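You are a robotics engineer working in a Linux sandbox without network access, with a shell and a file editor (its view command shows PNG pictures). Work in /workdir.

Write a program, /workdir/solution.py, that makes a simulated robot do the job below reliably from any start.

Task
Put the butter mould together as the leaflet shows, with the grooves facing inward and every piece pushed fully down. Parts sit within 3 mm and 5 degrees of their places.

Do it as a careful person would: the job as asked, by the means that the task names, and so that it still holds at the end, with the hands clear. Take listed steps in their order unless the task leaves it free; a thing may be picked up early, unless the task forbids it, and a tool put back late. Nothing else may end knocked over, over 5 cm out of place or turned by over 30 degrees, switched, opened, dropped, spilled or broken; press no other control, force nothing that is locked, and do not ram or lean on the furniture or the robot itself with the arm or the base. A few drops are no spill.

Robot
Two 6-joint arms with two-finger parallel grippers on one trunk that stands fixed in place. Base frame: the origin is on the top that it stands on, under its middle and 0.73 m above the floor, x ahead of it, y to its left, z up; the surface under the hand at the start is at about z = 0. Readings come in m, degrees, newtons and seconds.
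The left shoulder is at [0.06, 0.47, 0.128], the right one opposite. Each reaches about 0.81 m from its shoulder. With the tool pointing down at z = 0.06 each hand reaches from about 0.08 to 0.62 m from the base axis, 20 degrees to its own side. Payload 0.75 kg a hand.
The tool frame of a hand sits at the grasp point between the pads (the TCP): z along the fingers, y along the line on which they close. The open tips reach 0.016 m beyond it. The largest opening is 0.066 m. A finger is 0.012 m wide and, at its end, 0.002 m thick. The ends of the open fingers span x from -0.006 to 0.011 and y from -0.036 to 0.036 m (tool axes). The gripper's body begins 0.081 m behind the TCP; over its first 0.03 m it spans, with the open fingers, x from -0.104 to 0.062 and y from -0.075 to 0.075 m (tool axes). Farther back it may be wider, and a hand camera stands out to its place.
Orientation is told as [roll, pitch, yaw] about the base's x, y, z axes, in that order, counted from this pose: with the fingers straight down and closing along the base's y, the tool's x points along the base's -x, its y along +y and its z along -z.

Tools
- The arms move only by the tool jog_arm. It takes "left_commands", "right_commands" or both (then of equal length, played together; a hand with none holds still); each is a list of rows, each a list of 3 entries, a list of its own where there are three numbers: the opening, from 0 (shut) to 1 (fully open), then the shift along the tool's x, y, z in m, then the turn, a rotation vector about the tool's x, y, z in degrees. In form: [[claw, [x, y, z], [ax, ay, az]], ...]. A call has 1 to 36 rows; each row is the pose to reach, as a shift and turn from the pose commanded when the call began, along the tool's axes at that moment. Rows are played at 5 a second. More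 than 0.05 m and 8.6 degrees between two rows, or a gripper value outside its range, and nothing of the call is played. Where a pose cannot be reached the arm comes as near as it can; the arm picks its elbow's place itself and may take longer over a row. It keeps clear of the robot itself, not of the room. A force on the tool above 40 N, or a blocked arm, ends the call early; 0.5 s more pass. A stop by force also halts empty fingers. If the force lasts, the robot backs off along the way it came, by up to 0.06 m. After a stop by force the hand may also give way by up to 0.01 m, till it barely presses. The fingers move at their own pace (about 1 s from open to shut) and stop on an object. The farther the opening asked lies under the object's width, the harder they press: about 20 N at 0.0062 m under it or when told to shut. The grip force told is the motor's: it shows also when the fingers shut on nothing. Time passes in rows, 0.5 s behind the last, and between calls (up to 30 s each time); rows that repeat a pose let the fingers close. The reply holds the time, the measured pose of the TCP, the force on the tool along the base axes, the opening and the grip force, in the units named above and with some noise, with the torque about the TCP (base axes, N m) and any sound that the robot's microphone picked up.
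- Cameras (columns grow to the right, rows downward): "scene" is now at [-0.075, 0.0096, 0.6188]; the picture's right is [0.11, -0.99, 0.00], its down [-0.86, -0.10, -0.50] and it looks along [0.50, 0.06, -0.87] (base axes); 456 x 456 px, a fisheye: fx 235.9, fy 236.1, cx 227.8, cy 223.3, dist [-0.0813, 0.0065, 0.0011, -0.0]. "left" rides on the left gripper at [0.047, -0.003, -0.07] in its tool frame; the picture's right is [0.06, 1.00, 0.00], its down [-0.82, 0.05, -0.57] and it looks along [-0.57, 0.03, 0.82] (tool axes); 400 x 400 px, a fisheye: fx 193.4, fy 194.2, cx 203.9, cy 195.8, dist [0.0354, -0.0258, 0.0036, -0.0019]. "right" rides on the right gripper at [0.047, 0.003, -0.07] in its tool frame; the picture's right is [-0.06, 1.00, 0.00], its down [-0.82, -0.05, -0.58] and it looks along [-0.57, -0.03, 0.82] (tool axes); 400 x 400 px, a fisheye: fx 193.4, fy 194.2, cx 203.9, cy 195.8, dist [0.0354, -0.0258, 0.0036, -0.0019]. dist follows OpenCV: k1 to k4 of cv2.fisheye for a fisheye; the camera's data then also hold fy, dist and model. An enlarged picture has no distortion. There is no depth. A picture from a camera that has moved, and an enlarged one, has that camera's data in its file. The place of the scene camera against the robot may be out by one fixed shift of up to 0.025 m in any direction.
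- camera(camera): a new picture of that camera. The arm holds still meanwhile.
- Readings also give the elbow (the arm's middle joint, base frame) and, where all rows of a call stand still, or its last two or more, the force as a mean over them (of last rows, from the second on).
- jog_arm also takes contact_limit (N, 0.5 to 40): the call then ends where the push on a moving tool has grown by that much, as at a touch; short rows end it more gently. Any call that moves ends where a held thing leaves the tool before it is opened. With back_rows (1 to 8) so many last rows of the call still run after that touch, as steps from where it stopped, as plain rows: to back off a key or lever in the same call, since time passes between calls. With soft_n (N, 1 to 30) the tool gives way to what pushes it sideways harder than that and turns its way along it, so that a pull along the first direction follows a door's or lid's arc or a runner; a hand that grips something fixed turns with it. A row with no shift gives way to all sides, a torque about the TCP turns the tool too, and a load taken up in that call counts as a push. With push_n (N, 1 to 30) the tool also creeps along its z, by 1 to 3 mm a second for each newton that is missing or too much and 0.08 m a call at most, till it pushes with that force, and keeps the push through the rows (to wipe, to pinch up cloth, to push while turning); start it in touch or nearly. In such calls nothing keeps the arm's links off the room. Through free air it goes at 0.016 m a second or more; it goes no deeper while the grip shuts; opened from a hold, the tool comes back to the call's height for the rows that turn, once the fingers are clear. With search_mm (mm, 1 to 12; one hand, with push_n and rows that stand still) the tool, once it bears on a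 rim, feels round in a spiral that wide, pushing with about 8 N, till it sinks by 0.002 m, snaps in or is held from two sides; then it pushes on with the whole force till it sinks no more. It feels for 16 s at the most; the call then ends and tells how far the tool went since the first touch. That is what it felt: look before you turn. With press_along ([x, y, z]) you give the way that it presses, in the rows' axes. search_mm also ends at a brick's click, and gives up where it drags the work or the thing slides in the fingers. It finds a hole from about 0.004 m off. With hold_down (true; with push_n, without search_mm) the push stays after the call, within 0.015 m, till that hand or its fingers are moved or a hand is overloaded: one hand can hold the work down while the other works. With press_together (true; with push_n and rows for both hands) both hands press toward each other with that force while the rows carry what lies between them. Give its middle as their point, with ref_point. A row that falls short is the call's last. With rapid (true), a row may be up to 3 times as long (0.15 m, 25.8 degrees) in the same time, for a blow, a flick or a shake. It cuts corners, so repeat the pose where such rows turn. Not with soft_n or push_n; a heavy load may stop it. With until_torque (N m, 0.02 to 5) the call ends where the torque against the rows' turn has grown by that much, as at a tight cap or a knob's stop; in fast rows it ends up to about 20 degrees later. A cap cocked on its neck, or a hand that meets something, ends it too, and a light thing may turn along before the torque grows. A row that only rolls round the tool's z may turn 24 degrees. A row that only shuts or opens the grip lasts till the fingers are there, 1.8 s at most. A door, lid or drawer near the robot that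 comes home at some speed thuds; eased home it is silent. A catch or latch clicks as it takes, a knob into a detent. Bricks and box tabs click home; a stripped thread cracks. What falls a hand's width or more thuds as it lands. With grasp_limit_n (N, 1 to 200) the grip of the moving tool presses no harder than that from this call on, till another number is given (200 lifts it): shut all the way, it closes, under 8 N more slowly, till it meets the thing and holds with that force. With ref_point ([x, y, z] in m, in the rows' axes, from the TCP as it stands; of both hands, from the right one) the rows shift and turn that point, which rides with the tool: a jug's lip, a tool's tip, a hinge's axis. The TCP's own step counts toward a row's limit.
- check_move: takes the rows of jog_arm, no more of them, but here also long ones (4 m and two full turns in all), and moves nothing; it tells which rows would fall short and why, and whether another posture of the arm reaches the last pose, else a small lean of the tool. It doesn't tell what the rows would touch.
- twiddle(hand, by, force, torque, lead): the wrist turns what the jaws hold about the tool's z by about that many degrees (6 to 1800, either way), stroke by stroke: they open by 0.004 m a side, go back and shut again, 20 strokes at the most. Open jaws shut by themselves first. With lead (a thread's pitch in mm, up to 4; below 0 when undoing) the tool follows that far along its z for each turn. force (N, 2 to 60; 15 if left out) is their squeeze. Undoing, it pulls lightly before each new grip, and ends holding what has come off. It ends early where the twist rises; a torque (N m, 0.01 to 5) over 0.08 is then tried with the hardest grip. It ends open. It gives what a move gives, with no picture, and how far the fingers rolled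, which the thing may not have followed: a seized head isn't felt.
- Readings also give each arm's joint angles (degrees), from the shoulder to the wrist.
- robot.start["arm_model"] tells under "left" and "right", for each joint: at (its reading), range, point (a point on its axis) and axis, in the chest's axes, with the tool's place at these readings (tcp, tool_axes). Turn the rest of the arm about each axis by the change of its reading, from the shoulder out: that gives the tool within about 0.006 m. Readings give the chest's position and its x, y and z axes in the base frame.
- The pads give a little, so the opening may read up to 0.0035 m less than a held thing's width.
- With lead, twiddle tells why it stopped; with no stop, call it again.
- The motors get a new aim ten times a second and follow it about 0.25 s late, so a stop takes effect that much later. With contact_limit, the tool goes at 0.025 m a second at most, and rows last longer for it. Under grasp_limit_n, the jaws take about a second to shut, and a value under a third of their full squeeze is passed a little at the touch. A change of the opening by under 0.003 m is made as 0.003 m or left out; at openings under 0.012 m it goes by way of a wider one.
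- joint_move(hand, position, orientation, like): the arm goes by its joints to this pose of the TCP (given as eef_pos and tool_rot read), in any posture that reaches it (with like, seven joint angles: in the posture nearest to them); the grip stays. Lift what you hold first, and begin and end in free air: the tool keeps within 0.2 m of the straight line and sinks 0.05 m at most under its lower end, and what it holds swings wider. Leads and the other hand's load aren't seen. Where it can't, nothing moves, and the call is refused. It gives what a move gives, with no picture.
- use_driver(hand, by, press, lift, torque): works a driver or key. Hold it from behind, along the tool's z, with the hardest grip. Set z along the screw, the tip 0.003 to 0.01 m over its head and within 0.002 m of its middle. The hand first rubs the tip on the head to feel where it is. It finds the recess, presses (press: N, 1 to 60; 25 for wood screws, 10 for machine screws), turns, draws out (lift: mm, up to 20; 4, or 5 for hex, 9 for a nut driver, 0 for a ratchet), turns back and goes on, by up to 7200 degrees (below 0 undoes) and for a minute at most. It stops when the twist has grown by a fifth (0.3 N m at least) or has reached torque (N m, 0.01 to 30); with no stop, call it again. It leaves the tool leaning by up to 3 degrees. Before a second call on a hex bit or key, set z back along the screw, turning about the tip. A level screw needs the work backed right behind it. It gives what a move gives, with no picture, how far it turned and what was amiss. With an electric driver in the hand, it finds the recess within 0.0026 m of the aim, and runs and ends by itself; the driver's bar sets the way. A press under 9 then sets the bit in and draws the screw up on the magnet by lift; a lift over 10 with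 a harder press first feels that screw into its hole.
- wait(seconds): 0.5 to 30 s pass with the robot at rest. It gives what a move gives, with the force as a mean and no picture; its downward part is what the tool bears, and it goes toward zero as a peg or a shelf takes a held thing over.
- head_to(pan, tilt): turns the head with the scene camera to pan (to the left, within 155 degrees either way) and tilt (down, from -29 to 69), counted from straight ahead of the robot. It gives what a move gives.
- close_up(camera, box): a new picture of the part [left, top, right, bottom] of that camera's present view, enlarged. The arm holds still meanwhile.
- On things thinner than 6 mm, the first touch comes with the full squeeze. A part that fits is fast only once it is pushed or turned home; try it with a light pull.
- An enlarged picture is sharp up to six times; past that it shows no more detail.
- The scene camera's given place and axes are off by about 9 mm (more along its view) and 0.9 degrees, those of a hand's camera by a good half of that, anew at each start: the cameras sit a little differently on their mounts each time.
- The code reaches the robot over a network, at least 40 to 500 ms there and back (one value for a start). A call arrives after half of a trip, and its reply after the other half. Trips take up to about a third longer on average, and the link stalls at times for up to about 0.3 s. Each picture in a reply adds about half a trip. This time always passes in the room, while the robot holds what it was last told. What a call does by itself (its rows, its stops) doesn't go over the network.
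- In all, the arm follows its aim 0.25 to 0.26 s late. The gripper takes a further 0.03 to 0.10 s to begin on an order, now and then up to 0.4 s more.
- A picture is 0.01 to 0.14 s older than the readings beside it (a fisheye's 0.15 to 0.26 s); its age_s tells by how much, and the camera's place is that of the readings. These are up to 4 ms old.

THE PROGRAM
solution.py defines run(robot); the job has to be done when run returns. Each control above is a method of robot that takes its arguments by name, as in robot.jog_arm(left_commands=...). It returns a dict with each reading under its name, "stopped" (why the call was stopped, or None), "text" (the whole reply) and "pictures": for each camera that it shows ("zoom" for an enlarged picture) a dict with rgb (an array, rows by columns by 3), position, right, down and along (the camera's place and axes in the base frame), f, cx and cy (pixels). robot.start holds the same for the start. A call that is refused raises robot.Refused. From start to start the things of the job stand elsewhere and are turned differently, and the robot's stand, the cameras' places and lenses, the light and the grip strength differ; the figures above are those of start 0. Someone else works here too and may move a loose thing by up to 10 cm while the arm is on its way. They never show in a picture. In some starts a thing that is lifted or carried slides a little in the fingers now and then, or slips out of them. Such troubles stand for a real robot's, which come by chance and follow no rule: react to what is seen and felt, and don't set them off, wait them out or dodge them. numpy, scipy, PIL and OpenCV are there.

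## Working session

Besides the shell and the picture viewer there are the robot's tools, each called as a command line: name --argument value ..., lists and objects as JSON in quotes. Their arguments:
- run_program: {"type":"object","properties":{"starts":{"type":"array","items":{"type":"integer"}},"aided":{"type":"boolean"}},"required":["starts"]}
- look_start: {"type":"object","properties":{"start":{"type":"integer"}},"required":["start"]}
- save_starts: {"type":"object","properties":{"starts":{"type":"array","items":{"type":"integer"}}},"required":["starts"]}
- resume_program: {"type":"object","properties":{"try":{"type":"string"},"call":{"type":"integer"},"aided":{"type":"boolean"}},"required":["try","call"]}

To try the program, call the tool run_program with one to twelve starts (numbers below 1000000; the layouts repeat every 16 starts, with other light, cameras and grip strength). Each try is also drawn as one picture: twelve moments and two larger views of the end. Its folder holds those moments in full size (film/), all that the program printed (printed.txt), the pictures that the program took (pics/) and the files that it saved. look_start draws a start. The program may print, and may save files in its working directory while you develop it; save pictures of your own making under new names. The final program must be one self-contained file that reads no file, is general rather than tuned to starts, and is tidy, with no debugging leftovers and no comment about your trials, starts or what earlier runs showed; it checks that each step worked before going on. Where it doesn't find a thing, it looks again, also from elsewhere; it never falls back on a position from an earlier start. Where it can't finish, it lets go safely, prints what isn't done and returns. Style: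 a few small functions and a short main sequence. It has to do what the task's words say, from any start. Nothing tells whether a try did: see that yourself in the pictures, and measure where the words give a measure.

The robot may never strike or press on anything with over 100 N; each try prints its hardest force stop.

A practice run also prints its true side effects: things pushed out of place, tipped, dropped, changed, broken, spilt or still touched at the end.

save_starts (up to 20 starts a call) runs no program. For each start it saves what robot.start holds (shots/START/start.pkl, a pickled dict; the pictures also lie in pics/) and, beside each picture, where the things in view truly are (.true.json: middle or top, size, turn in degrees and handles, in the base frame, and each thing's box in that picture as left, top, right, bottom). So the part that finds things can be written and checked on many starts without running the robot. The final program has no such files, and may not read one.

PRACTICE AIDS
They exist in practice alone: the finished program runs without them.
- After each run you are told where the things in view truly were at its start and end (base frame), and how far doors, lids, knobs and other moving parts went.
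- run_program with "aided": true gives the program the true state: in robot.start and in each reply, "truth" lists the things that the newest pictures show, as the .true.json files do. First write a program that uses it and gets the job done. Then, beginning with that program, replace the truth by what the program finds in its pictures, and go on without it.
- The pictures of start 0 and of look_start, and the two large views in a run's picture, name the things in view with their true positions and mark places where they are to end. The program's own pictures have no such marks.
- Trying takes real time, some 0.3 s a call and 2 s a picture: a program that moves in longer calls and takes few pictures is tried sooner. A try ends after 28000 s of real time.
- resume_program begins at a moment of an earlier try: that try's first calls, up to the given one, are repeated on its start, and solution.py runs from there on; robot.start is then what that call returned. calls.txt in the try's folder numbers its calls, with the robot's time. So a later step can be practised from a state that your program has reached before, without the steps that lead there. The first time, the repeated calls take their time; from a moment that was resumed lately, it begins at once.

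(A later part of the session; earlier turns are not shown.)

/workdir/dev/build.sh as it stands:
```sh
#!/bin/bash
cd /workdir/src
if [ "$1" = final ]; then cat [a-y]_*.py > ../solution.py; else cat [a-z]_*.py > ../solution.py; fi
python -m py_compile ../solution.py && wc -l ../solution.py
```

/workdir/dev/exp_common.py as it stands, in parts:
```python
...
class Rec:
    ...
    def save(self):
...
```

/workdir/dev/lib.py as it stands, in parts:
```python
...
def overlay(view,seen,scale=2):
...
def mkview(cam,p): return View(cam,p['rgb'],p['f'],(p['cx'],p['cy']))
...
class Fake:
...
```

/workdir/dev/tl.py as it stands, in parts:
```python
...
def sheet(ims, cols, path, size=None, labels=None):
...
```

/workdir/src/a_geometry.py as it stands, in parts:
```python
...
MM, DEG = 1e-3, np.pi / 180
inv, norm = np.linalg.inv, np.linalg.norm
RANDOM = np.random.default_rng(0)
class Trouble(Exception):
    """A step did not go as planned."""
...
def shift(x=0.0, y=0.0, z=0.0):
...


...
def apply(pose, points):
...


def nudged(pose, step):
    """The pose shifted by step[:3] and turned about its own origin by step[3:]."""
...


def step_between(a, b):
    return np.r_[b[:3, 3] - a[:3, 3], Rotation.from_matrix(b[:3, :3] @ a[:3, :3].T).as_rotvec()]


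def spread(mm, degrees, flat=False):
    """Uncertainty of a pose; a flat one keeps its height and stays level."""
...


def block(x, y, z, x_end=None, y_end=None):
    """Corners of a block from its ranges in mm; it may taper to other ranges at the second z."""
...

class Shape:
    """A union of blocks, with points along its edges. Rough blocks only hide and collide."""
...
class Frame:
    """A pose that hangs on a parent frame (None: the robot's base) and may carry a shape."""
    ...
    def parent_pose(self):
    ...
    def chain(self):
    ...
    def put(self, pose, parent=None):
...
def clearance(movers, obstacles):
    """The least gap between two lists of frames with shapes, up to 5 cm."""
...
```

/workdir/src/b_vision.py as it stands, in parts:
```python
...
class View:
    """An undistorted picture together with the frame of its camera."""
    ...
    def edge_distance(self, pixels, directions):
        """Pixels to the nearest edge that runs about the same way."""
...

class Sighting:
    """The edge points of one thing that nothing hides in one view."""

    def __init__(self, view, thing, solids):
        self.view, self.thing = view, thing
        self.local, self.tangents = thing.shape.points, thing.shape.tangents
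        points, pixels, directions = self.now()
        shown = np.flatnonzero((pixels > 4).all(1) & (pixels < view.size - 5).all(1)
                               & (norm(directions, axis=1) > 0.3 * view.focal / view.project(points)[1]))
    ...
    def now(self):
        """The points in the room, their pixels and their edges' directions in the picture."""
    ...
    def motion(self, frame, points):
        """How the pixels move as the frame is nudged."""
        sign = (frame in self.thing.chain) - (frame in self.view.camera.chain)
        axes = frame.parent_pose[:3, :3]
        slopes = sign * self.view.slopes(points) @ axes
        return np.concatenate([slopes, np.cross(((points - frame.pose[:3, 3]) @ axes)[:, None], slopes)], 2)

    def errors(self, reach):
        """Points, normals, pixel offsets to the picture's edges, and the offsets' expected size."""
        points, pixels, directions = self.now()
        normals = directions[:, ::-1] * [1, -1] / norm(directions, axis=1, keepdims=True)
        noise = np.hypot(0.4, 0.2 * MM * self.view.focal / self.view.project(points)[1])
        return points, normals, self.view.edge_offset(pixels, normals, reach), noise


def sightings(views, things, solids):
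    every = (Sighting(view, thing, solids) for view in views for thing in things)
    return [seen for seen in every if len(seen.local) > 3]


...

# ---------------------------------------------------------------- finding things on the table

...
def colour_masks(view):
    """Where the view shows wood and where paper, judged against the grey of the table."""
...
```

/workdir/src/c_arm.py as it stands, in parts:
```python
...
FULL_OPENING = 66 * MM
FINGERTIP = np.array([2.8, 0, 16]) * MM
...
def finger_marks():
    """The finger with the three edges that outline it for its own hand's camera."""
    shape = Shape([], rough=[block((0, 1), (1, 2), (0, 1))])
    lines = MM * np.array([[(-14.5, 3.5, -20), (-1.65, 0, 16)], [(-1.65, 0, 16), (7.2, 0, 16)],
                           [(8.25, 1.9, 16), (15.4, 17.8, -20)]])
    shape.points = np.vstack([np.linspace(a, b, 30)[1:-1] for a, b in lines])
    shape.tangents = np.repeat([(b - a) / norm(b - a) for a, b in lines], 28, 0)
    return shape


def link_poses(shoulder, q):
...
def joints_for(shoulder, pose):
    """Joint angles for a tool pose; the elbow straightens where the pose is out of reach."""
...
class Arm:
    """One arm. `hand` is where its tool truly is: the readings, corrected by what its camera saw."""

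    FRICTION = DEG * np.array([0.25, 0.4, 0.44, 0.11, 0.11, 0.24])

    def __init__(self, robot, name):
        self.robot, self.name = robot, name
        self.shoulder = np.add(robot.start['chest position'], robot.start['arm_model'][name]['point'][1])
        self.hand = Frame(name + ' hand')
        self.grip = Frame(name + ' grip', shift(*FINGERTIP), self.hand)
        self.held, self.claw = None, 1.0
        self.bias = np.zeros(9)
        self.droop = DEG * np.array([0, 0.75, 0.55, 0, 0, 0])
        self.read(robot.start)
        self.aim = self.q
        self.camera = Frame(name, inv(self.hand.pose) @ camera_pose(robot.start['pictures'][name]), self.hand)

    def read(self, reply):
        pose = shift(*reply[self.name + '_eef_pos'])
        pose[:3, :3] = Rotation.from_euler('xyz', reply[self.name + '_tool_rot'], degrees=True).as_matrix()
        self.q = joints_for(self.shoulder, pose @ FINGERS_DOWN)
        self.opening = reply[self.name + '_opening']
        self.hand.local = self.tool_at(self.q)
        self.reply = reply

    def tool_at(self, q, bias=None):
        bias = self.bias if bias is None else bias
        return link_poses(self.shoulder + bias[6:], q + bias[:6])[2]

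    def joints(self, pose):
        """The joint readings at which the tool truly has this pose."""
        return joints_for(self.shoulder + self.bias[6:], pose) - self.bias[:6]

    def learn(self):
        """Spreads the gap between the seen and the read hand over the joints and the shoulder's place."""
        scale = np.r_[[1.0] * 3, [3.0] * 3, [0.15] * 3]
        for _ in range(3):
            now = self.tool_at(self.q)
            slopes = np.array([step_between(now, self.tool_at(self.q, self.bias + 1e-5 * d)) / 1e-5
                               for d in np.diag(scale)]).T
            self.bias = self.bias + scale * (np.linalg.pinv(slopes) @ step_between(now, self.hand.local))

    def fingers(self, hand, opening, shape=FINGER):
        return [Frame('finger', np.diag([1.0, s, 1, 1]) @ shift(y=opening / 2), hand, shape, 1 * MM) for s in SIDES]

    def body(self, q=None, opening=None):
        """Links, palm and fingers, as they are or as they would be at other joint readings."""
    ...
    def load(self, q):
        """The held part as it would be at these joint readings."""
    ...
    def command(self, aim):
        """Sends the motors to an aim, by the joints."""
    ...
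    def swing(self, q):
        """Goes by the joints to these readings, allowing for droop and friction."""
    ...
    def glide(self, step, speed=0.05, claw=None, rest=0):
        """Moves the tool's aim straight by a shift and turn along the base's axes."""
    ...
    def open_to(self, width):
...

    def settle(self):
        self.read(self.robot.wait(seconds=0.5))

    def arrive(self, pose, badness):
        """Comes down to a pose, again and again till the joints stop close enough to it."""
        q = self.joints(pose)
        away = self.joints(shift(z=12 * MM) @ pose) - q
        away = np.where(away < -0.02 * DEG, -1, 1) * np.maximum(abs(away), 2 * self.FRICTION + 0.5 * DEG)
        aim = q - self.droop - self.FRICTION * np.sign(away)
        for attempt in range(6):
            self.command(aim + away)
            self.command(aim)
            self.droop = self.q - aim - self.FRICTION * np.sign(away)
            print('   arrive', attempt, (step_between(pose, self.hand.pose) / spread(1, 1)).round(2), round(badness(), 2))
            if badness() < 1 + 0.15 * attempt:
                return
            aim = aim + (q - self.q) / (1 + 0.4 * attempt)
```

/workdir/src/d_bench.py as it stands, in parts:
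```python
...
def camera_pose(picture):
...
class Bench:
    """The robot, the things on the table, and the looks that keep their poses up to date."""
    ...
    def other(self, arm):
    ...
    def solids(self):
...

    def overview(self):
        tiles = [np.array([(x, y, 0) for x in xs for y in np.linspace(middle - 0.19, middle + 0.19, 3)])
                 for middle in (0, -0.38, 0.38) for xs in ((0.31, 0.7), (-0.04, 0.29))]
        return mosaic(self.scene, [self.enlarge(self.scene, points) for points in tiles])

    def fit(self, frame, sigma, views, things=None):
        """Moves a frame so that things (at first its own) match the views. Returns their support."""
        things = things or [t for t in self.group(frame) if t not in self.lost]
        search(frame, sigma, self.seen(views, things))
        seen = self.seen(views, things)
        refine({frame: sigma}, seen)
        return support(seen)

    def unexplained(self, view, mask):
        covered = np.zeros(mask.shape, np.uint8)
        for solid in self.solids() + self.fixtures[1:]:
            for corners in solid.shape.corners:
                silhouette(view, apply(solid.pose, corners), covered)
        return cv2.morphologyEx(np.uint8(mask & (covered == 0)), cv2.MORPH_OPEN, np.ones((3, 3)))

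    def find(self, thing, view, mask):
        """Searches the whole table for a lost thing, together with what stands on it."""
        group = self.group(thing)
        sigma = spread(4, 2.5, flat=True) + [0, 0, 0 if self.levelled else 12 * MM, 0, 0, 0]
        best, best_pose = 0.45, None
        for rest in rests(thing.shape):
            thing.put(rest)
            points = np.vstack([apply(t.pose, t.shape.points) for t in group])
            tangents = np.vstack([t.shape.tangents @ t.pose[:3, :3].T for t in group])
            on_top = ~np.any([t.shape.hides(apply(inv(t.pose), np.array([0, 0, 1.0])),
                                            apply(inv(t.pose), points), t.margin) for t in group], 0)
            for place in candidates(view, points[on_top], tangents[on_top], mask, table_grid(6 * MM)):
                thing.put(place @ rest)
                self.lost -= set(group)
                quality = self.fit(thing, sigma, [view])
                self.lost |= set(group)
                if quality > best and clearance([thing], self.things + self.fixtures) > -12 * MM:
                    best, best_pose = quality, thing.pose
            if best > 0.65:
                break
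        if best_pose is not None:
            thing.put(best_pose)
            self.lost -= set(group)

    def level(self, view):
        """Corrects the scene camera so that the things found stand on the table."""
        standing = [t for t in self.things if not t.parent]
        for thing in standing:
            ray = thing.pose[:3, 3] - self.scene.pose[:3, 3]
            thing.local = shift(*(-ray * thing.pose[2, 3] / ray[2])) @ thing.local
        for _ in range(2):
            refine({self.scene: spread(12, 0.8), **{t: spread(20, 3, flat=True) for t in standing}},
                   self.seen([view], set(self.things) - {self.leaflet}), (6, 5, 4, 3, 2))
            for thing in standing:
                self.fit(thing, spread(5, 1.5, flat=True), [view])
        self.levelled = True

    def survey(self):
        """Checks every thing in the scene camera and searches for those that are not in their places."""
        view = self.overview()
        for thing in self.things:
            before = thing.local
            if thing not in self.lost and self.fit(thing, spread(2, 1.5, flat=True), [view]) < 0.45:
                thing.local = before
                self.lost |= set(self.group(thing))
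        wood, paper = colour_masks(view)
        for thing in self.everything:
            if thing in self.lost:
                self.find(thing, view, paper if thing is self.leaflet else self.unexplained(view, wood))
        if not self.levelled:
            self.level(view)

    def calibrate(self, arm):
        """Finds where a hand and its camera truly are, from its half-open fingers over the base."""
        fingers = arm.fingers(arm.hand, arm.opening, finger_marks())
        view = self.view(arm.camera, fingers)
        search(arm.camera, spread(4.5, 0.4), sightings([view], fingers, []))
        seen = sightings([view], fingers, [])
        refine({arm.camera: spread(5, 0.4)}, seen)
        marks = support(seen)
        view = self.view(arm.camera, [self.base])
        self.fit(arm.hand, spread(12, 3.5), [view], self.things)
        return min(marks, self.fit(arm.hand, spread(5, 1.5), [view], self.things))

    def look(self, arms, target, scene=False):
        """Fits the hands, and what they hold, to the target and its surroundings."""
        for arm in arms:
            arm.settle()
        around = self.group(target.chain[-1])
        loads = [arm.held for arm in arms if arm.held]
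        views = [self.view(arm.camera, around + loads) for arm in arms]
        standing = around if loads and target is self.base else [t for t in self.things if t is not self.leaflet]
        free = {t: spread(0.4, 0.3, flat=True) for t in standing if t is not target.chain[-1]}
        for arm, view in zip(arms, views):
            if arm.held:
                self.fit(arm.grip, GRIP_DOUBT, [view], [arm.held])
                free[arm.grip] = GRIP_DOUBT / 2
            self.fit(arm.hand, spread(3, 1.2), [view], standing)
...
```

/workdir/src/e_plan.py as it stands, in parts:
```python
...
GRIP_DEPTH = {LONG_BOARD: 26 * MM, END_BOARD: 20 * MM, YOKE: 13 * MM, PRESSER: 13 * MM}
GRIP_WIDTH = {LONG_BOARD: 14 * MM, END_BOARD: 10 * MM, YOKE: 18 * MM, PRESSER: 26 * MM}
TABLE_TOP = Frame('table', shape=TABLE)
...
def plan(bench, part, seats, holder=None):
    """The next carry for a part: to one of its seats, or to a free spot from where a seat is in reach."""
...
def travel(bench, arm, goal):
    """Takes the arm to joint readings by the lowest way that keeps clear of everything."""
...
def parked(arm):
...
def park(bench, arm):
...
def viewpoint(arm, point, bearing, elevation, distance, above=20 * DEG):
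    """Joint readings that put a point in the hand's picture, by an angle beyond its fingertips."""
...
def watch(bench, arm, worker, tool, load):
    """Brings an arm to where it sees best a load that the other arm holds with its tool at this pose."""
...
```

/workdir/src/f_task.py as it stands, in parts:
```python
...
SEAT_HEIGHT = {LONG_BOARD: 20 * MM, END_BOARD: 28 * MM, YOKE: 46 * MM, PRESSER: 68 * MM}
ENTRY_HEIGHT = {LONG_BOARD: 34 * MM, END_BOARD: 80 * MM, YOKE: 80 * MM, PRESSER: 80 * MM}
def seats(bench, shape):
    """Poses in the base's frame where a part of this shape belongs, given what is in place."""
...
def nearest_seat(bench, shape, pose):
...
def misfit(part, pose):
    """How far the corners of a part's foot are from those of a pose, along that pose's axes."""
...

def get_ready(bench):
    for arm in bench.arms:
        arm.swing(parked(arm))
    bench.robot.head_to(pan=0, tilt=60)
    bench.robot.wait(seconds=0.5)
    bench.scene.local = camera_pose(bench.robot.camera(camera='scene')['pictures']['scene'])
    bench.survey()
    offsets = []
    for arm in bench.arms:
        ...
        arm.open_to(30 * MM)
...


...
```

```bash
cd /workdir/dev; cat > k3.py <<'EOF'
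from lib import *
ims=[]
for s in (12,10,1):
    log=load(f'015_start{s}'); b=Bench(Fake(log)); M=pickle.load(open(f'/workdir/runs/015_start{s}/mounts.pkl','rb'))
    done=set()
    for i,(n,kw,r,t) in enumerate(log[:27]):
        if 'left_eef_pos' in r:
            for a in b.arms: a.read(r)
        if n=='close_up' and kw['camera']!='scene' and kw['camera'] not in done:
            done.add(kw['camera']); k=kw['camera']=='right'; a=b.arms[k]
            print(s,a.name,step_between(a.camera.local,M[k])/spread(1,1),a.opening,kw); a.camera.local=M[k]
            v=mkview(a.camera,r['pictures']['zoom']); f=a.fingers(a.hand,a.opening,finger_marks())
            ims.append(overlay(v,sightings([v],f,[]),1.3))
sheet(ims,3,'/tmp/a.png')
EOF
python k3.py
```

```text
12 left [ 0.926  3.74   4.028 -0.627  0.728  0.083] 0.03 {'camera': 'left', 'box': [152, 173, 252, 204]}
12 right [ 0.811  6.413  0.288  0.336 -0.245  0.552] 0.03 {'camera': 'right', 'box': [152, 172, 257, 204]}
10 left [-2.694 -0.881  3.955 -0.271 -0.615 -0.087] 0.03 {'camera': 'left', 'box': [152, 173, 253, 204]}
10 right [ 1.043  3.647 -4.352  0.103 -0.032  0.099] 0.03 {'camera': 'right', 'box': [155, 176, 257, 207]}
1 left [-0.595  5.274 -0.533  0.011  0.634 -0.28 ] 0.0301 {'camera': 'left', 'box': [152, 174, 252, 204]}
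1 right [-2.728 -0.761  8.522 -0.793  0.381 -0.058] 0.0301 {'camera': 'right', 'box': [152, 173, 255, 204]}
```

View /tmp/a.png

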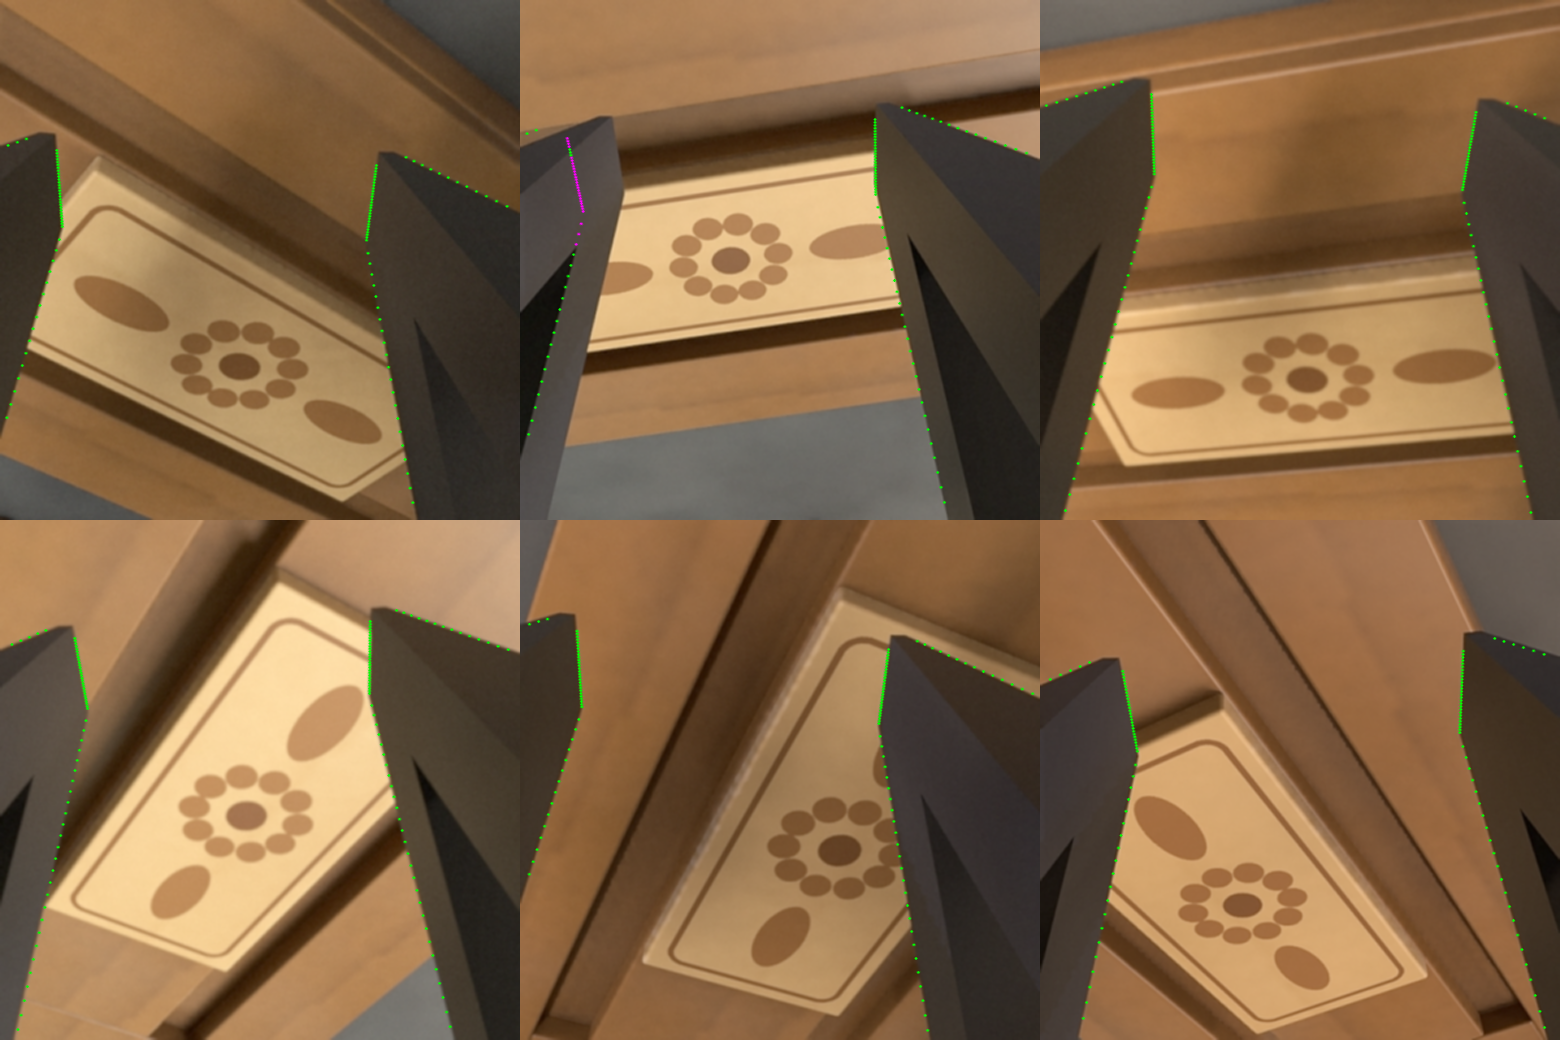

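```bash
cd /workdir; cp -r src src_v1; python - <<'EOF'
import re
p='src/a_geometry.py'; s=open(p).read()
s=s.replace("""    return np.r_[b[:3, 3] - a[:3, 3], Rotation.from_matrix(b[:3, :3] @ a[:3, :3].T).as_rotvec()]""",
"""    return np.r_[b[:3, 3] - a[:3, 3], Rotation.from_matrix(b[:3, :3] @ a[:3, :3].T).as_rotvec()]""")
open(p,'w').write(s)
p='src/b_vision.py'; s=open(p).read()
a=s.index("def sightings("); b=s.index("# ---------------------------------------------------------------- finding things")
new='''def sightings(view, things, solids):
    every = (Sighting(view, thing, solids) for thing in things)
    return [seen for seen in every if len(seen.local) > 3]


def hits(seen):
    """Which of the visible edge points lie on edges in the pictures."""
    return np.concatenate([[]] + [abs(offset) < 2 * noise for _, _, offset, noise in (s.errors(3) for s in seen)])


def support(seen):
    return hits(seen).mean() if seen else 0.0


class Fit:
    """Frames {frame: sigma} that are moved about their present poses till edges match the pictures."""

    def __init__(self, free):
        self.frames, self.sigma = list(free), np.concatenate(list(free.values()))
        self.expected = self.poses()
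        self.doubt = np.eye(len(self.sigma))

    def poses(self):
        return [frame.local for frame in self.frames]

    def restart(self, poses):
        self.doubt = np.eye(len(self.sigma))
        for frame, pose in zip(self.frames, poses):
            frame.local = pose

    def moved(self):
        return np.concatenate([step_between(*pair) for pair in zip(self.expected, self.poses())]) / self.sigma

    def move(self, change):
        for frame, step in zip(self.frames, (change * self.sigma).reshape(-1, 6)):
            frame.local = nudged(frame.local, step)

    def motion(self, seen, points):
        return np.concatenate([seen.motion(frame, points) for frame in self.frames], 2) * self.sigma

    def search(self, seen, width):
        """Tries many poses within the doubt that is left, and takes the one whose edges match best."""
        share = -(-sum(len(s.local) for s in seen) // 300)
        points, pixels, directions = zip(*([a[::share] for a in s.now()] for s in seen))
        motion = np.concatenate([self.motion(*pair) for pair in zip(seen, points)])
        pixels, directions = np.vstack(pixels), np.vstack(directions)
        basis = width * np.linalg.cholesky(self.doubt)
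        across = np.einsum('ni,nij->nj', normals_of(directions), motion) @ basis / len(motion) ** 0.5
        power, axes = (a[..., :-8:-1] for a in np.linalg.eigh(across.T @ across))
        motion, power = np.float32(motion @ basis @ axes), abs(power)
        count = int(np.clip(150 * np.prod(np.sqrt(1 + power / 16)), 300, 6000))
        guesses = np.r_[np.zeros((1, len(power))), RANDOM.normal(size=(count, len(power)))]
        for blur in (8, 5, 3, 2):
            misses = seen[0].view.edge_distance(pixels + np.tensordot(np.float32(guesses), motion, (1, 2)), directions)
            cost = np.minimum(misses, blur).mean(1) / blur + 0.003 * (guesses ** 2).sum(1)
            best = guesses[np.argsort(cost)[:max(4, count * blur // 800)]]
            scatter = RANDOM.normal(size=(30 * len(best), len(power))) / np.sqrt(3 + power / (0.3 * blur) ** 2)
            guesses = np.r_[best, np.repeat(best, 30, 0) + scatter]
        self.move(basis @ axes @ best[0])

    def refine(self, seen, reaches=(4, 3, 2, 2)):
        """Robust least squares on the offsets to the nearest edges."""
        for reach in reaches:
            rows, wanted = [np.empty((0, len(self.sigma)))], [[]]
            for s in seen:
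                points, normals, offset, noise = s.errors(reach)
                good = np.isfinite(offset)
                rows.append((np.einsum('ni,nij->nj', normals, self.motion(s, points)) / noise[:, None])[good])
                wanted.append((offset / noise)[good])
            rows, wanted, moved = np.vstack(rows), np.concatenate(wanted), self.moved()
            change = np.zeros(len(self.sigma))
            for _ in range(5):
                weighted = rows.T * 0.2 / (1 + ((wanted - rows @ change) / (0.5 * reach)) ** 2)
                self.doubt = inv(weighted @ rows + np.eye(len(self.sigma)))
                change = self.doubt @ (weighted @ wanted - moved)
            self.move(change)

    def solve(self, groups, solids, widths=(1,)):
        """Takes in (view, things) groups one by one, once for each width of search; keeps the best outcome."""
        outcomes = []
        for width in widths:
            self.restart(self.expected)
            seen = []
            for view, things in groups:
                shown = sightings(view, things, solids)
                for scale in (1.3 * width, 0.6):
                    if shown:
                        self.search(shown, scale)
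                        shown = sightings(view, things, solids)
                seen += shown
                self.refine(seen)
            outcomes.append(((hits(seen) - 0.5).sum() - (self.moved() ** 2).sum() / 2, self.poses(), seen))
            groups = groups[1:] + groups[:1]
        _, poses, seen = max(outcomes, key=lambda outcome: outcome[0])
        self.restart(poses)
        return seen


'''
s=s[:a]+new+s[b:]
s=s.replace('''class Sighting:''','''def normals_of(directions):
    return directions[:, ::-1] * [1, -1] / norm(directions, axis=1, keepdims=True)


class Sighting:''')
s=s.replace("        normals = directions[:, ::-1] * [1, -1] / norm(directions, axis=1, keepdims=True)\n        noise","        normals = normals_of(directions)\n        noise")
s=s.replace("""        axes = frame.parent_pose[:3, :3]
        slopes = sign""","""        if not sign:
            return np.zeros((len(points), 2, 6))
        axes = frame.parent_pose[:3, :3]
        slopes = sign""")
open(p,'w').write(s)

p='src/c_arm.py'; s=open(p).read()
s=s.replace('''    shape = Shape([], rough=[block((0, 1), (1, 2), (0, 1))])
''','''    shape = Shape([], rough=[block((0, 1), (1, 2), (0, 1))])
''')
s=s.replace('''    FRICTION = DEG * np.array([0.25, 0.4, 0.44, 0.11, 0.11, 0.24])
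''','''    FRICTION = DEG * np.array([0.25, 0.4, 0.44, 0.11, 0.11, 0.24])
    BIAS_DOUBT = np.r_[DEG * np.array([0.7, 0.5, 0.5, 2.5, 2.5, 2.5]), MM * np.array([13, 13, 4])]
    GAP_DOUBT = spread(2.5, 0.55)
''')
s=s.replace('''        self.bias = np.zeros(9)
''','''        self.bias, self.bias_doubt = np.zeros(9), np.diag(self.BIAS_DOUBT ** 2)
        self.gap, self.learnt_at = np.zeros(6), np.full(6, np.inf)
''')
a=s.index("    def tool_at("); b=s.index("    def fingers(")
s=s[:a]+'''    def model(self, q, change=0):
        """The tool's pose by the joints' offsets and the shoulder's shift, as far as they are known."""
        bias = self.bias + change
        return link_poses(self.shoulder + bias[6:], q + bias[:6])[2]

    def tool_at(self, q):
        return nudged(self.model(q), self.gap)

    def joints(self, pose):
        """The joint readings at which the tool truly has this pose."""
        return joints_for(self.shoulder + self.bias[6:], nudged(pose, -self.gap)) - self.bias[:6]

    def hand_doubt(self):
        """How the hand's pose depends on the bias, and the covariance of that pose."""
        slopes = np.array([step_between(self.model(self.q), self.model(self.q, d)) for d in 1e-5 * np.eye(9)]).T / 1e-5
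        return slopes, slopes @ self.bias_doubt @ slopes.T + np.diag(self.GAP_DOUBT ** 2)

    def learn(self):
        """Takes over the hand's seen pose; in a new posture it also improves the bias."""
        if abs(self.q - self.learnt_at).max() > 15 * DEG:
            slopes, doubt = self.hand_doubt()
            surprise = step_between(self.model(self.q), self.hand.pose)
            gain = self.bias_doubt @ slopes.T @ inv(doubt) / max(1, surprise @ inv(doubt) @ surprise / 16)
            self.bias, self.bias_doubt = self.bias + gain @ surprise, self.bias_doubt - gain @ slopes @ self.bias_doubt
            self.learnt_at = self.q
        self.gap = step_between(self.model(self.q), self.hand.pose)

'''+s[b:]
open(p,'w').write(s)
EOF
grep -n "seen(\|search(\|refine(\|sightings(" src/d_bench.py src/f_task.py src/e_plan.py
```

```text
src/d_bench.py:46:    def seen(self, views, things):
src/d_bench.py:47:        return sightings(views, things, self.solids())
src/d_bench.py:73:        search(frame, sigma, self.seen(views, things))
src/d_bench.py:74:        seen = self.seen(views, things)
src/d_bench.py:75:        refine({frame: sigma}, seen)
src/d_bench.py:116:            refine({self.scene: spread(12, 0.8), **{t: spread(20, 3, flat=True) for t in standing}},
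src/d_bench.py:117:                   self.seen([view], set(self.things) - {self.leaflet}), (6, 5, 4, 3, 2))
src/d_bench.py:141:        search(arm.camera, spread(4.5, 0.4), sightings([view], fingers, []))
src/d_bench.py:142:        seen = sightings([view], fingers, [])
src/d_bench.py:143:        refine({arm.camera: spread(5, 0.4)}, seen)
src/d_bench.py:173:        seen = self.seen(views, standing + loads)
src/d_bench.py:174:        self.covariance, self.free = refine(free, seen), free
```

```bash
cd /workdir; python - <<'EOF'
p='src/d_bench.py'; s=open(p).read()
a=s.index("    def seen(self"); b=s.index("    def overview(")
s=s[:a]+'''    def read(self, reply):
        for arm in self.arms:
            arm.read(reply)

    def enlarge(self, camera, points, margin=12):
        """An enlarged picture of the part of a camera's view that holds these points."""
        lens = self.robot.start['pictures'][camera.name]
        local = apply(inv(camera.pose), points)
        radial = norm(local[:, :2], axis=1) + 1e-9
        angle = np.minimum(np.arctan2(radial, local[:, 2]), 0.95)
        offsets = local[:, :2] * (lens['f'] * (angle + lens['dist'][0] * angle ** 3) / radial)[:, None]
        limit = (0.85 if camera is self.scene else 0.72) * lens['f']
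        box = np.clip([offsets.min(0) - margin, offsets.max(0) + margin],
                      [[-limit], [30 - limit]], [[limit - 30], [limit]])
        box = np.clip(box + [lens['cx'], lens['cy']], 0, len(lens['rgb']) - 1)
        return self.robot.close_up(camera=camera.name, box=[int(v) for v in box.ravel()])['pictures']['zoom']

    def view(self, camera, things):
        points = np.vstack([apply(t.pose, t.shape.points) for t in things])
        picture = self.enlarge(camera, points, 10 if camera is self.scene else 25)
        return View(camera, picture['rgb'], picture['f'], (picture['cx'], picture['cy']))

'''+s[b:]
a=s.index("    def fit(self"); b=s.index("    def unexplained(")
s=s[:a]+'''    def fit(self, thing, sigma, view, widths=(1,)):
        """Moves a thing, with what stands on it, to match a view. Returns its support."""
        group = [t for t in self.group(thing) if t not in self.lost]
        return support(Fit({thing: sigma}).solve([(view, group)], self.solids(), widths))

'''+s[b:]
s=s.replace("quality = self.fit(thing, sigma, [view])","quality = self.fit(thing, sigma, view)")
s=s.replace('''            refine({self.scene: spread(12, 0.8), **{t: spread(20, 3, flat=True) for t in standing}},
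                   self.seen([view], set(self.things) - {self.leaflet}), (6, 5, 4, 3, 2))
''','''            seen = sightings(view, [t for t in self.things if t is not self.leaflet], self.solids())
            free = {self.scene: spread(12, 0.8), **{t: spread(20, 3, flat=True) for t in standing}}
            Fit(free).refine(seen, (6, 5, 4, 3, 2))
''')
s=s.replace("self.fit(thing, spread(5, 1.5, flat=True), [view])","self.fit(thing, spread(4, 1.5, flat=True), view)")
a=s.index("    def survey(")
s=s[:a]+'''    def survey(self):
        """Checks every thing in the scene camera and searches for those that are not in their places."""
        view = self.overview()
        for thing in self.things:
            before = thing.local
            sigma = spread(0.5, 0.4, flat=True) if thing.parent else spread(4, 2, flat=True)
            if thing not in self.lost and self.fit(thing, sigma, view, (1, 3)) < 0.45:
                self.lost |= set(self.group(thing))
            if thing in self.lost or thing.parent:
                thing.local = before
        wood, paper = colour_masks(view)
        for thing in self.everything:
            if thing in self.lost:
                self.find(thing, view, paper if thing is self.leaflet else self.unexplained(view, wood))
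        if not self.levelled:
            self.level(view)

    def calibrate(self, arm):
        """Finds how a hand's camera sits on its mount, from the outlines of the half-open fingers."""
        fingers = arm.fingers(arm.hand, arm.opening, finger_marks())
        view = self.view(arm.camera, fingers)
        sigma = np.r_[MM * np.array([3.5, 3.5, 6]), [0.4 * DEG] * 3]
        seen = Fit({arm.camera: sigma}).solve([(view, fingers)], [], (1, 1, 1.5, 1.5, 2, 2))
        return len(seen) == 2 and min(support([s]) for s in seen) > 0.75

    def look(self, arms, target, loose=None):
        """Fits the hands, and what they hold, to the target and what stands together with it."""
        self.read(self.robot.wait(seconds=1))
        root, scene = target.chain[-1], self.scene.local
        standing = [t for t in self.group(root) if t not in self.lost]
        loads = [arm.held for arm in arms if arm.held]
        views = [self.view(camera, standing + loads) for camera in [self.scene] + [arm.camera for arm in arms]]
        free = {t: spread(0.5, 0.4, flat=True) for t in standing}
        free.update({root: spread(2.5, 1.5, flat=True), self.scene: spread(1.2, 0.12)})
        free.update({arm.hand: np.sqrt(np.diag(arm.hand_doubt()[1])) for arm in arms})
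        free.update({arm.grip: GRIP_DOUBT for arm in arms if arm.held})
        if loose:
            free[loose] = spread(2, 2)
        fit = Fit(free)
        seen = fit.solve([(view, things) for things in (standing, loads) if things for view in views],
                         self.solids(), (1, 1, 2.5))
        self.scene.local = scene
        return self.accept(fit, seen, arms, loads or [target])

    def accept(self, fit, seen, arms, wanted):
        by_hands = [s for s in seen if s.view.camera is not self.scene]
        if min(support(by_hands), support([s for s in by_hands if s.thing in wanted])) < 0.55:
            fit.restart(fit.expected)
            raise Trouble(f'the {wanted[0].name} is not where it was expected')
        for arm in arms:
            if support([s for s in seen if s.view.camera is arm.camera]) > 0.55:
                arm.learn()
        return seen


GRIP_DOUBT = np.array([2.5 * MM, 0.6 * MM, 2.5 * MM, 2 * DEG, 3 * DEG, 1 * DEG])


def rests(shape):
    return [np.eye(4)]
'''
open(p,'w').write(s)

p='src/c_arm.py'; s=open(p).read()
a=s.index("    def settle(")
s=s[:a]+'''    def arrive(self, pose, badness):
        """Comes down to a pose, again and again till the joints stop close enough to it."""
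        q = self.joints(pose)
        away = self.joints(shift(z=12 * MM) @ pose) - q
        away = np.where(away < -0.02 * DEG, -1, 1) * np.maximum(abs(away), 2 * self.FRICTION + 0.5 * DEG)
        for attempt in range(7):
            aim = q - self.droop - self.FRICTION * np.sign(away)
            self.command(aim + away)
            self.command(aim)
            print('   arrive', attempt, (step_between(pose, self.hand.pose) / spread(1, 1)).round(2), round(badness(), 2))
            if (self.hand.pose - pose)[2, 3] > 8 * MM:
                raise Trouble(f'something is in the way of the {self.name} hand')
            self.droop = self.droop + (self.q - q) / (1.4 + 0.5 * attempt)
            if badness() < 1 + 0.15 * attempt:
                return
'''
open(p,'w').write(s)

p='src/f_task.py'; s=open(p).read()
a=s.index("def get_ready(")
s=s[:a]+'''def calibrate(bench, arm):
    """Shows a hand its own fingers over the base, and the base itself."""
    middle = bench.base.pose[:3, 3] + [0, 0, 0.03]
    bearing = np.arctan2(*(middle - arm.shoulder)[1::-1])
    arm.open_to(30 * MM)
    for swerve in (0, 20, -20, 40, -40):
        travel(bench, arm, viewpoint(arm, middle, bearing + swerve * DEG, 45 * DEG, 0.22, above=0))
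        bench.read(bench.robot.wait(seconds=1))
        if bench.calibrate(arm):
            arm.open_to(FULL_OPENING)
            bench.look([arm], bench.base)
            return park(bench, arm)
    raise Trouble(f'the {arm.name} camera does not show the fingers')


def get_ready(bench):
    for arm in bench.arms:
        arm.swing(parked(arm))
    bench.robot.head_to(pan=0, tilt=60)
    bench.robot.wait(seconds=0.5)
    bench.scene.local = camera_pose(bench.robot.camera(camera='scene')['pictures']['scene'])
    bench.survey()
    for arm in bench.arms:
        calibrate(bench, arm)
    offset = -np.mean([arm.bias[6:] for arm in bench.arms], 0) * [1, 1, 0]
    for frame in [bench.scene] + [t for t in bench.everything if not t.parent]:
        frame.local = shift(*offset) @ frame.local
    for arm in bench.arms:
        arm.bias[6:] += offset


def upward(height):
    return np.array([0, 0, height, 0, 0, 0])


def pick(bench, arm, part, grasp):
    width, depth = GRIP_WIDTH[part.shape], GRIP_DEPTH[part.shape]
    arm.open_to(width + 22 * MM)
    travel(bench, arm, arm.joints(shift(z=depth + 45 * MM) @ part.pose @ grasp))
    for attempt in range(4):
        bench.look([arm], part)
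        above = shift(z=depth + 8 * MM) @ part.pose @ grasp
        print('  pick', step_between(above, arm.hand.pose) / spread(1, 1))
        if norm(step_between(above, arm.hand.pose) / spread(2.5, 1.5)) < 1:
            break
        arm.arrive(above, lambda: norm(step_between(above, arm.hand.pose) / spread(1.8, 1.2)))
    else:
        raise Trouble(f'cannot get over the {part.name}')
    arm.glide(upward((part.pose @ grasp - arm.hand.pose)[2, 3]), speed=0.06)
    if (arm.hand.pose - part.pose @ grasp)[2, 3] > 6 * MM:
        raise Trouble(f'the fingers do not get round the {part.name}')
    arm.open_to(0)
    print('  closed', arm.opening, arm.reply[arm.name + '_grip_force'], step_between(part.pose @ grasp, arm.hand.pose) / spread(1, 1))
    if abs(arm.opening - width) > 4.5 * MM:
        raise Trouble(f'missed the {part.name}')
    arm.grip.local = shift(*FINGERTIP)
    part.put(part.pose, arm.grip)
    arm.held = part
    arm.glide(upward(0.04), speed=0.06)
    seen = Fit({arm.grip: GRIP_DOUBT}).solve([(bench.view(arm.camera, [part]), [part])], bench.solids(), (1, 2))
    print('  lifted', support(seen), step_between(inv(grasp), inv(arm.hand.pose) @ part.pose) / spread(1, 1))


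def let_go(bench, arm, parent):
    part = arm.held
    arm.open_to(arm.opening + 14 * MM)
    part.put(part.pose, parent)
    arm.held = None
    arm.glide(upward(GRIP_DEPTH[part.shape] + 25 * MM), speed=0.08)


def tool_for(arm, pose):
    """The tool pose that gives the held part this pose."""
    return pose @ inv(arm.held.pose) @ arm.hand.pose


def push_down(arm, seat):
    """Lowers the held part step by step till it goes no farther."""
    for _ in range(9):
        height = (arm.held.pose - seat)[2, 3]
        drop = np.clip(height + 6 * MM, 5 * MM, 12 * MM)
        arm.glide(upward(-drop), speed=0.02)
        print('  down', step_between(np.eye(4), inv(seat) @ arm.held.pose) / spread(1, 1), arm.reply[arm.name + '_force'])
        if height - (arm.held.pose - seat)[2, 3] < drop - 4 * MM:
            return


def insert(bench, arm, seat):
    part, watcher = arm.held, bench.other(arm)
    rise = ENTRY_HEIGHT[part.shape] - SEAT_HEIGHT[part.shape] + 4 * MM
    travel(bench, arm, arm.joints(tool_for(arm, shift(z=rise + 18 * MM) @ seat)))
    hover = shift(z=rise) @ seat
    arms = [arm, watcher] if watch(bench, watcher, arm, tool_for(arm, hover), Frame('load', hover, shape=part.shape)) else [arm]
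    for attempt in range(10):
        bench.look(arms, bench.base)
        seat = nearest_seat(bench, part.shape, seat)
        hover = shift(z=rise) @ seat
        print('  hover', step_between(np.eye(4), inv(hover) @ part.pose) / spread(1, 1), misfit(part, hover) / MM)

        def badness():
            return (misfit(part, hover) / [0.55 * MM, 0.55 * MM, 2.5 * MM]).max()
        if badness() > 1.2:
            arm.arrive(tool_for(arm, hover), badness)
        if attempt == 0:
            continue
        push_down(arm, seat)
        bench.look(arms, bench.base)
        print('  seat', step_between(np.eye(4), inv(seat) @ part.pose) / spread(1, 1), misfit(part, seat) / MM)
        if misfit(part, seat)[2] < 3 * MM:
            let_go(bench, arm, bench.base)
            bench.look(arms, part, loose=part)
            print('  released', step_between(np.eye(4), inv(seat) @ part.pose) / spread(1, 1))
            if misfit(part, seat)[2] > 2 * MM:
                part.put(part.pose)
                raise Trouble(f'the {part.name} is not fully down')
            return part.put(nudged(part.pose, step_between(part.pose, seat) * [0, 0, 1, 1, 1, 0]), bench.base)
        arm.glide(upward((hover - part.pose)[2, 3] + 14 * MM))
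    raise Trouble(f'the {part.name} does not go in')


def set_down(bench, arm, spot):
    part = arm.held
    travel(bench, arm, arm.joints(tool_for(arm, shift(z=0.03) @ spot)))
    hover = shift(z=10 * MM) @ spot
    arm.arrive(tool_for(arm, hover), lambda: (misfit(part, hover) / [4 * MM, 4 * MM, 3 * MM]).max())
    push_down(arm, spot)
    let_go(bench, arm, None)
    part.put(nudged(part.pose, step_between(part.pose, spot) * [0, 0, 1, 1, 1, 0]))


def undone(bench):
    parts = bench.long_boards + bench.end_boards + bench.yokes + [bench.presser]
    return [p for p in parts if p.parent is not bench.base or p in bench.lost]


def advance(bench):
    """Looks the table over and takes the next part one step toward its place."""
    holder = next((arm for arm in bench.arms if arm.held), None)
    for arm in bench.arms:
        if arm is not holder:
            park(bench, arm)
    bench.survey()
    if not undone(bench):
        return
    part = holder.held if holder else undone(bench)[0]
    if {part, bench.base} & bench.lost:
        raise Trouble(f'cannot find {[t.name for t in bench.lost]}')
    rise = ENTRY_HEIGHT[part.shape] - SEAT_HEIGHT[part.shape] + 22 * MM
    taken = [p.local for p in bench.things if p.parent is bench.base and p.shape is part.shape]
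    free = [(bench.base.pose @ seat, rise) for seat in seats(bench, part.shape)
            if all(norm((seat - other)[:2, 3]) > 0.02 for other in taken)]
    cost, arm, grasp, (pose, _) = plan(bench, part, free, holder)
    print('PLAN', part.name, arm.name, round(cost, 2), 'tilt', round(np.arccos(-grasp[2, 2]) / DEG), pose[:3, 3])
    if not holder:
        pick(bench, arm, part, grasp)
    (insert if pose[2, 3] > 0.01 else set_down)(bench, arm, pose)


def back_off(bench):
    """After trouble: notes what has left the fingers and lifts the hands clear."""
    bench.read(bench.robot.wait(seconds=1))
    for arm in bench.arms:
        if arm.held and arm.opening < GRIP_WIDTH[arm.held.shape] - 4.5 * MM:
            arm.held.put(arm.held.pose)
            bench.lost.add(arm.held)
            arm.held = None
        if clearance(arm.body() + arm.load(arm.q), bench.things + [TABLE_TOP]) < 25 * MM:
            if not arm.held and arm.claw == 0:
                arm.open_to(arm.opening + 14 * MM)
            arm.glide(upward(0.05))


def assemble(bench):
    troubles = 0
    while troubles < 4:
        try:
            done = not undone(bench)
            advance(bench)
            if done and not undone(bench):
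                return
        except Trouble as trouble:
            print('TROUBLE', trouble)
            troubles += 1
            back_off(bench)


def run(robot):
    bench = Bench(robot)
    get_ready(bench)
    assemble(bench)
    print('UNDONE', [p.name for p in undone(bench)])
'''
open(p,'w').write(s)
EOF
cat > src/z_debug.py <<'EOF'


# ================================================================ development wrapper
import pickle, time, traceback, builtins, copy
from PIL import Image
np.set_printoptions(precision=2, suppress=True, linewidth=170)
RESUME = None
_log = open('debug.txt', 'w'); _short = []
def print(*a):
    builtins.print(*a, file=_log, flush=True)
    if str(a[0]).split(' ')[0] in ('TROUBLE', 'UNDONE', 'Traceback', 'real'): builtins.print(*[str(x)[-400:] for x in a])
class Rec:
    def __init__(self, robot, first=0):
        self.robot = robot; self.log = [('start', {}, robot.start, 0)] + [None] * first; self.start = robot.start; self.Refused = robot.Refused
    def __getattr__(self, name):
        def call(**kw):
            t = time.time()
            try: r = getattr(self.robot, name)(**kw)
            except self.Refused as e:
                self.log.append((name, kw, {'refused': str(e)}, 0)); raise
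            self.log.append((name, kw, r, time.time() - t))
            if r.get('stopped'): print('  [stopped]', len(self.log) - 1, r['stopped'])
            return r
        return call
def frames_of(b): return b.everything + [b.scene] + [f for a in b.arms for f in (a.hand, a.grip, a.camera)]
def snapshot(b):
    F = frames_of(b); ix = lambda f: None if f is None else F.index(f)
    plain = lambda o: {k: v for k, v in vars(o).items() if isinstance(v, (np.ndarray, float, int, bool)) or (k == 'aim')}
    return copy.deepcopy(dict(frames=[(f.local, ix(f.parent)) for f in F], lost=[ix(t) for t in b.lost], bench=plain(b),
                              arms=[(plain(a), ix(a.held)) for a in b.arms]))
def restore(b, s):
    F = frames_of(b); s = copy.deepcopy(s); get = lambda i: None if i is None else F[i]
    for f, (l, p) in zip(F, s['frames']): f.local, f.parent = l, get(p)
    b.lost = {F[i] for i in s['lost']}; vars(b).update(s['bench'])
    for a, (d, h) in zip(b.arms, s['arms']): vars(a).update(d); a.held = get(h)
def overlay(view, seen, size=500):
    scale = size / view.size[0]
    im = cv2.resize((255 * (np.clip(view.image, 0, 255) / 255) ** 0.75).astype(np.uint8), None, fx=scale, fy=scale, interpolation=cv2.INTER_CUBIC)
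    for s in seen:
        if s.view is not view: continue
        _, _, off, noise = s.errors(3)
        for q, o, n in zip(s.now()[1], off, noise):
            cv2.circle(im, tuple(np.round(((q + .5) * scale - .5) * 16).astype(int)), 12, (0, 255, 0) if abs(o) < 2 * n else (255, 0, 255), -1, cv2.LINE_AA, 4)
    return im
def describe(seen):
    views = list(dict.fromkeys(s.view for s in seen))
    return ' | '.join(v.camera.name + ' ' + ' '.join('%s %d/%.2f' % (s.thing.name[0], len(s.local), support([s])) for s in seen if s.view is v) for v in views)
SNAPS = {}
_look, _run, _survey, _solve, _advance, _overview = Bench.look, run, Bench.survey, Fit.solve, advance, Bench.overview
_now = {}
def solve(self, groups, solids, widths=(1,)):
    seen = _solve(self, groups, solids, widths)
    if _now.get('look'):
        n = _now.pop('look'); views = list(dict.fromkeys(s.view for s in seen))
        if views: Image.fromarray(np.hstack([overlay(v, seen) for v in views])).save(f'look_{n:03d}.jpg', quality=85)
        m = abs(self.moved()).reshape(-1, 6).max(1)
        print(f'    look {n}:', describe(seen), ' moved', ' '.join('%s %.1f' % (f.name, x) for f, x in zip(self.frames, m) if x > 2))
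    return seen
def look(self, arms, target, loose=None):
    n = len(self.robot.log) - 1; F = frames_of(self)
    SNAPS['look', n] = (snapshot(self), [self.arms.index(a) for a in arms], F.index(target), loose is not None); _now['look'] = n
    return _look(self, arms, target, loose)
def overview(self):
    _now['view'] = _overview(self); return _now['view']
def survey(self):
    n = len(self.robot.log) - 1; SNAPS['survey', n] = snapshot(self); before = {t: t.pose for t in self.everything}
    _survey(self); v = _now['view']; seen = sightings(v, self.things, self.solids())
    Image.fromarray(overlay(v, seen, 1300)).save(f'survey_{n:03d}.jpg', quality=85)
    print(f'    survey {n}:', describe(seen), 'lost', [t.name for t in self.lost],
          [(t.name, step_between(before[t], t.pose) / spread(1, 1)) for t in self.things if (not t.parent) and 2.5 * MM < norm((before[t] - t.pose)[:3, 3]) and n > 12])
def advance(bench):
    n = len(bench.robot.log) - 1; SNAPS['advance', n] = snapshot(bench); print('advance', n); return _advance(bench)
Bench.look, Bench.survey, Fit.solve, Bench.overview = look, survey, solve, overview
def run(robot):
    rb = Rec(robot, RESUME[1] if RESUME else 0); t = time.time(); c = time.process_time()
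    try:
        if RESUME:
            rb.start = pickle.load(open(f'/workdir/runs/{RESUME[0]}/log.pkl', 'rb'))[0][2]; rb.log[0] = ('start', {}, rb.start, 0)
            bench = Bench(rb); restore(bench, pickle.load(open(f'/workdir/runs/{RESUME[0]}/snaps.pkl', 'rb'))['advance', RESUME[1]])
            assemble(bench); print('UNDONE', [p.name for p in undone(bench)])
        else:
            _run(rb)
    except Exception:
        print('Traceback', traceback.format_exc())
    finally:
        print('real %.0f s, cpu %.0f s, calls %d' % (time.time() - t, time.process_time() - c, len(rb.log)))
        pickle.dump(rb.log, open('log.pkl', 'wb')); pickle.dump(SNAPS, open('snaps.pkl', 'wb'))
EOF
sed -i 's/^    if not arms.*//' src/z_debug.py; dev/build.sh; cat dev/t6.py | head -40; df -h /workdir | tail -1; du -sh runs
```

```text
1262 ../solution.py
from lib import *
from t4 import true_things
import time
class Fake:
    def __init__(s,log): s.start=log[0][2]
ims=[]
for s in range(16):
    log=survey_log(s); b=Bench(Fake(log))
    for a in b.arms: a.read(log[3][2])
    ps=[log[j][2]['pictures']['zoom'] for j in (9,6,5,7,8,10)]
    b.scene.local=camera_pose(ps[0]); v=mosaic(b.scene,ps); t=time.time(); C=b.scene.local.copy()
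    b.height_doubt=3
    b.survey(v); t1=time.time(); hs=[round(x.pose[2,3]*1000) for x in b.things if not x.parent]; b.level(v)
    seen=sightings([v],b.things,b.solids())
    d=step_between(C,b.scene.local)
    tt=true_things(log[4][2]['truth']); err=[]
    for x in b.things[1:]:
        err.append(min(norm(y.pose[:3,3]-x.pose[:3,3]) for y in tt if y.shape is x.shape)*1000)
    print(s,'%.1f %.1f'%(t1-t,time.time()-t1),[x.name for x in b.lost],hs,d[:3]*1000,d[3:]/DEG,np.round([support([q]) for q in seen],2),np.round(err))
    if s%3==0: ims.append(cv2.resize(overlay(v,seen,1),(1000,620),interpolation=cv2.INTER_AREA))
Image.fromarray(np.vstack([np.hstack(ims[i:i+2]) for i in (0,2,4)])).save('/tmp/a.png')
/dev/vda        252G  2.3G   79G   3% /
866M	runs
```

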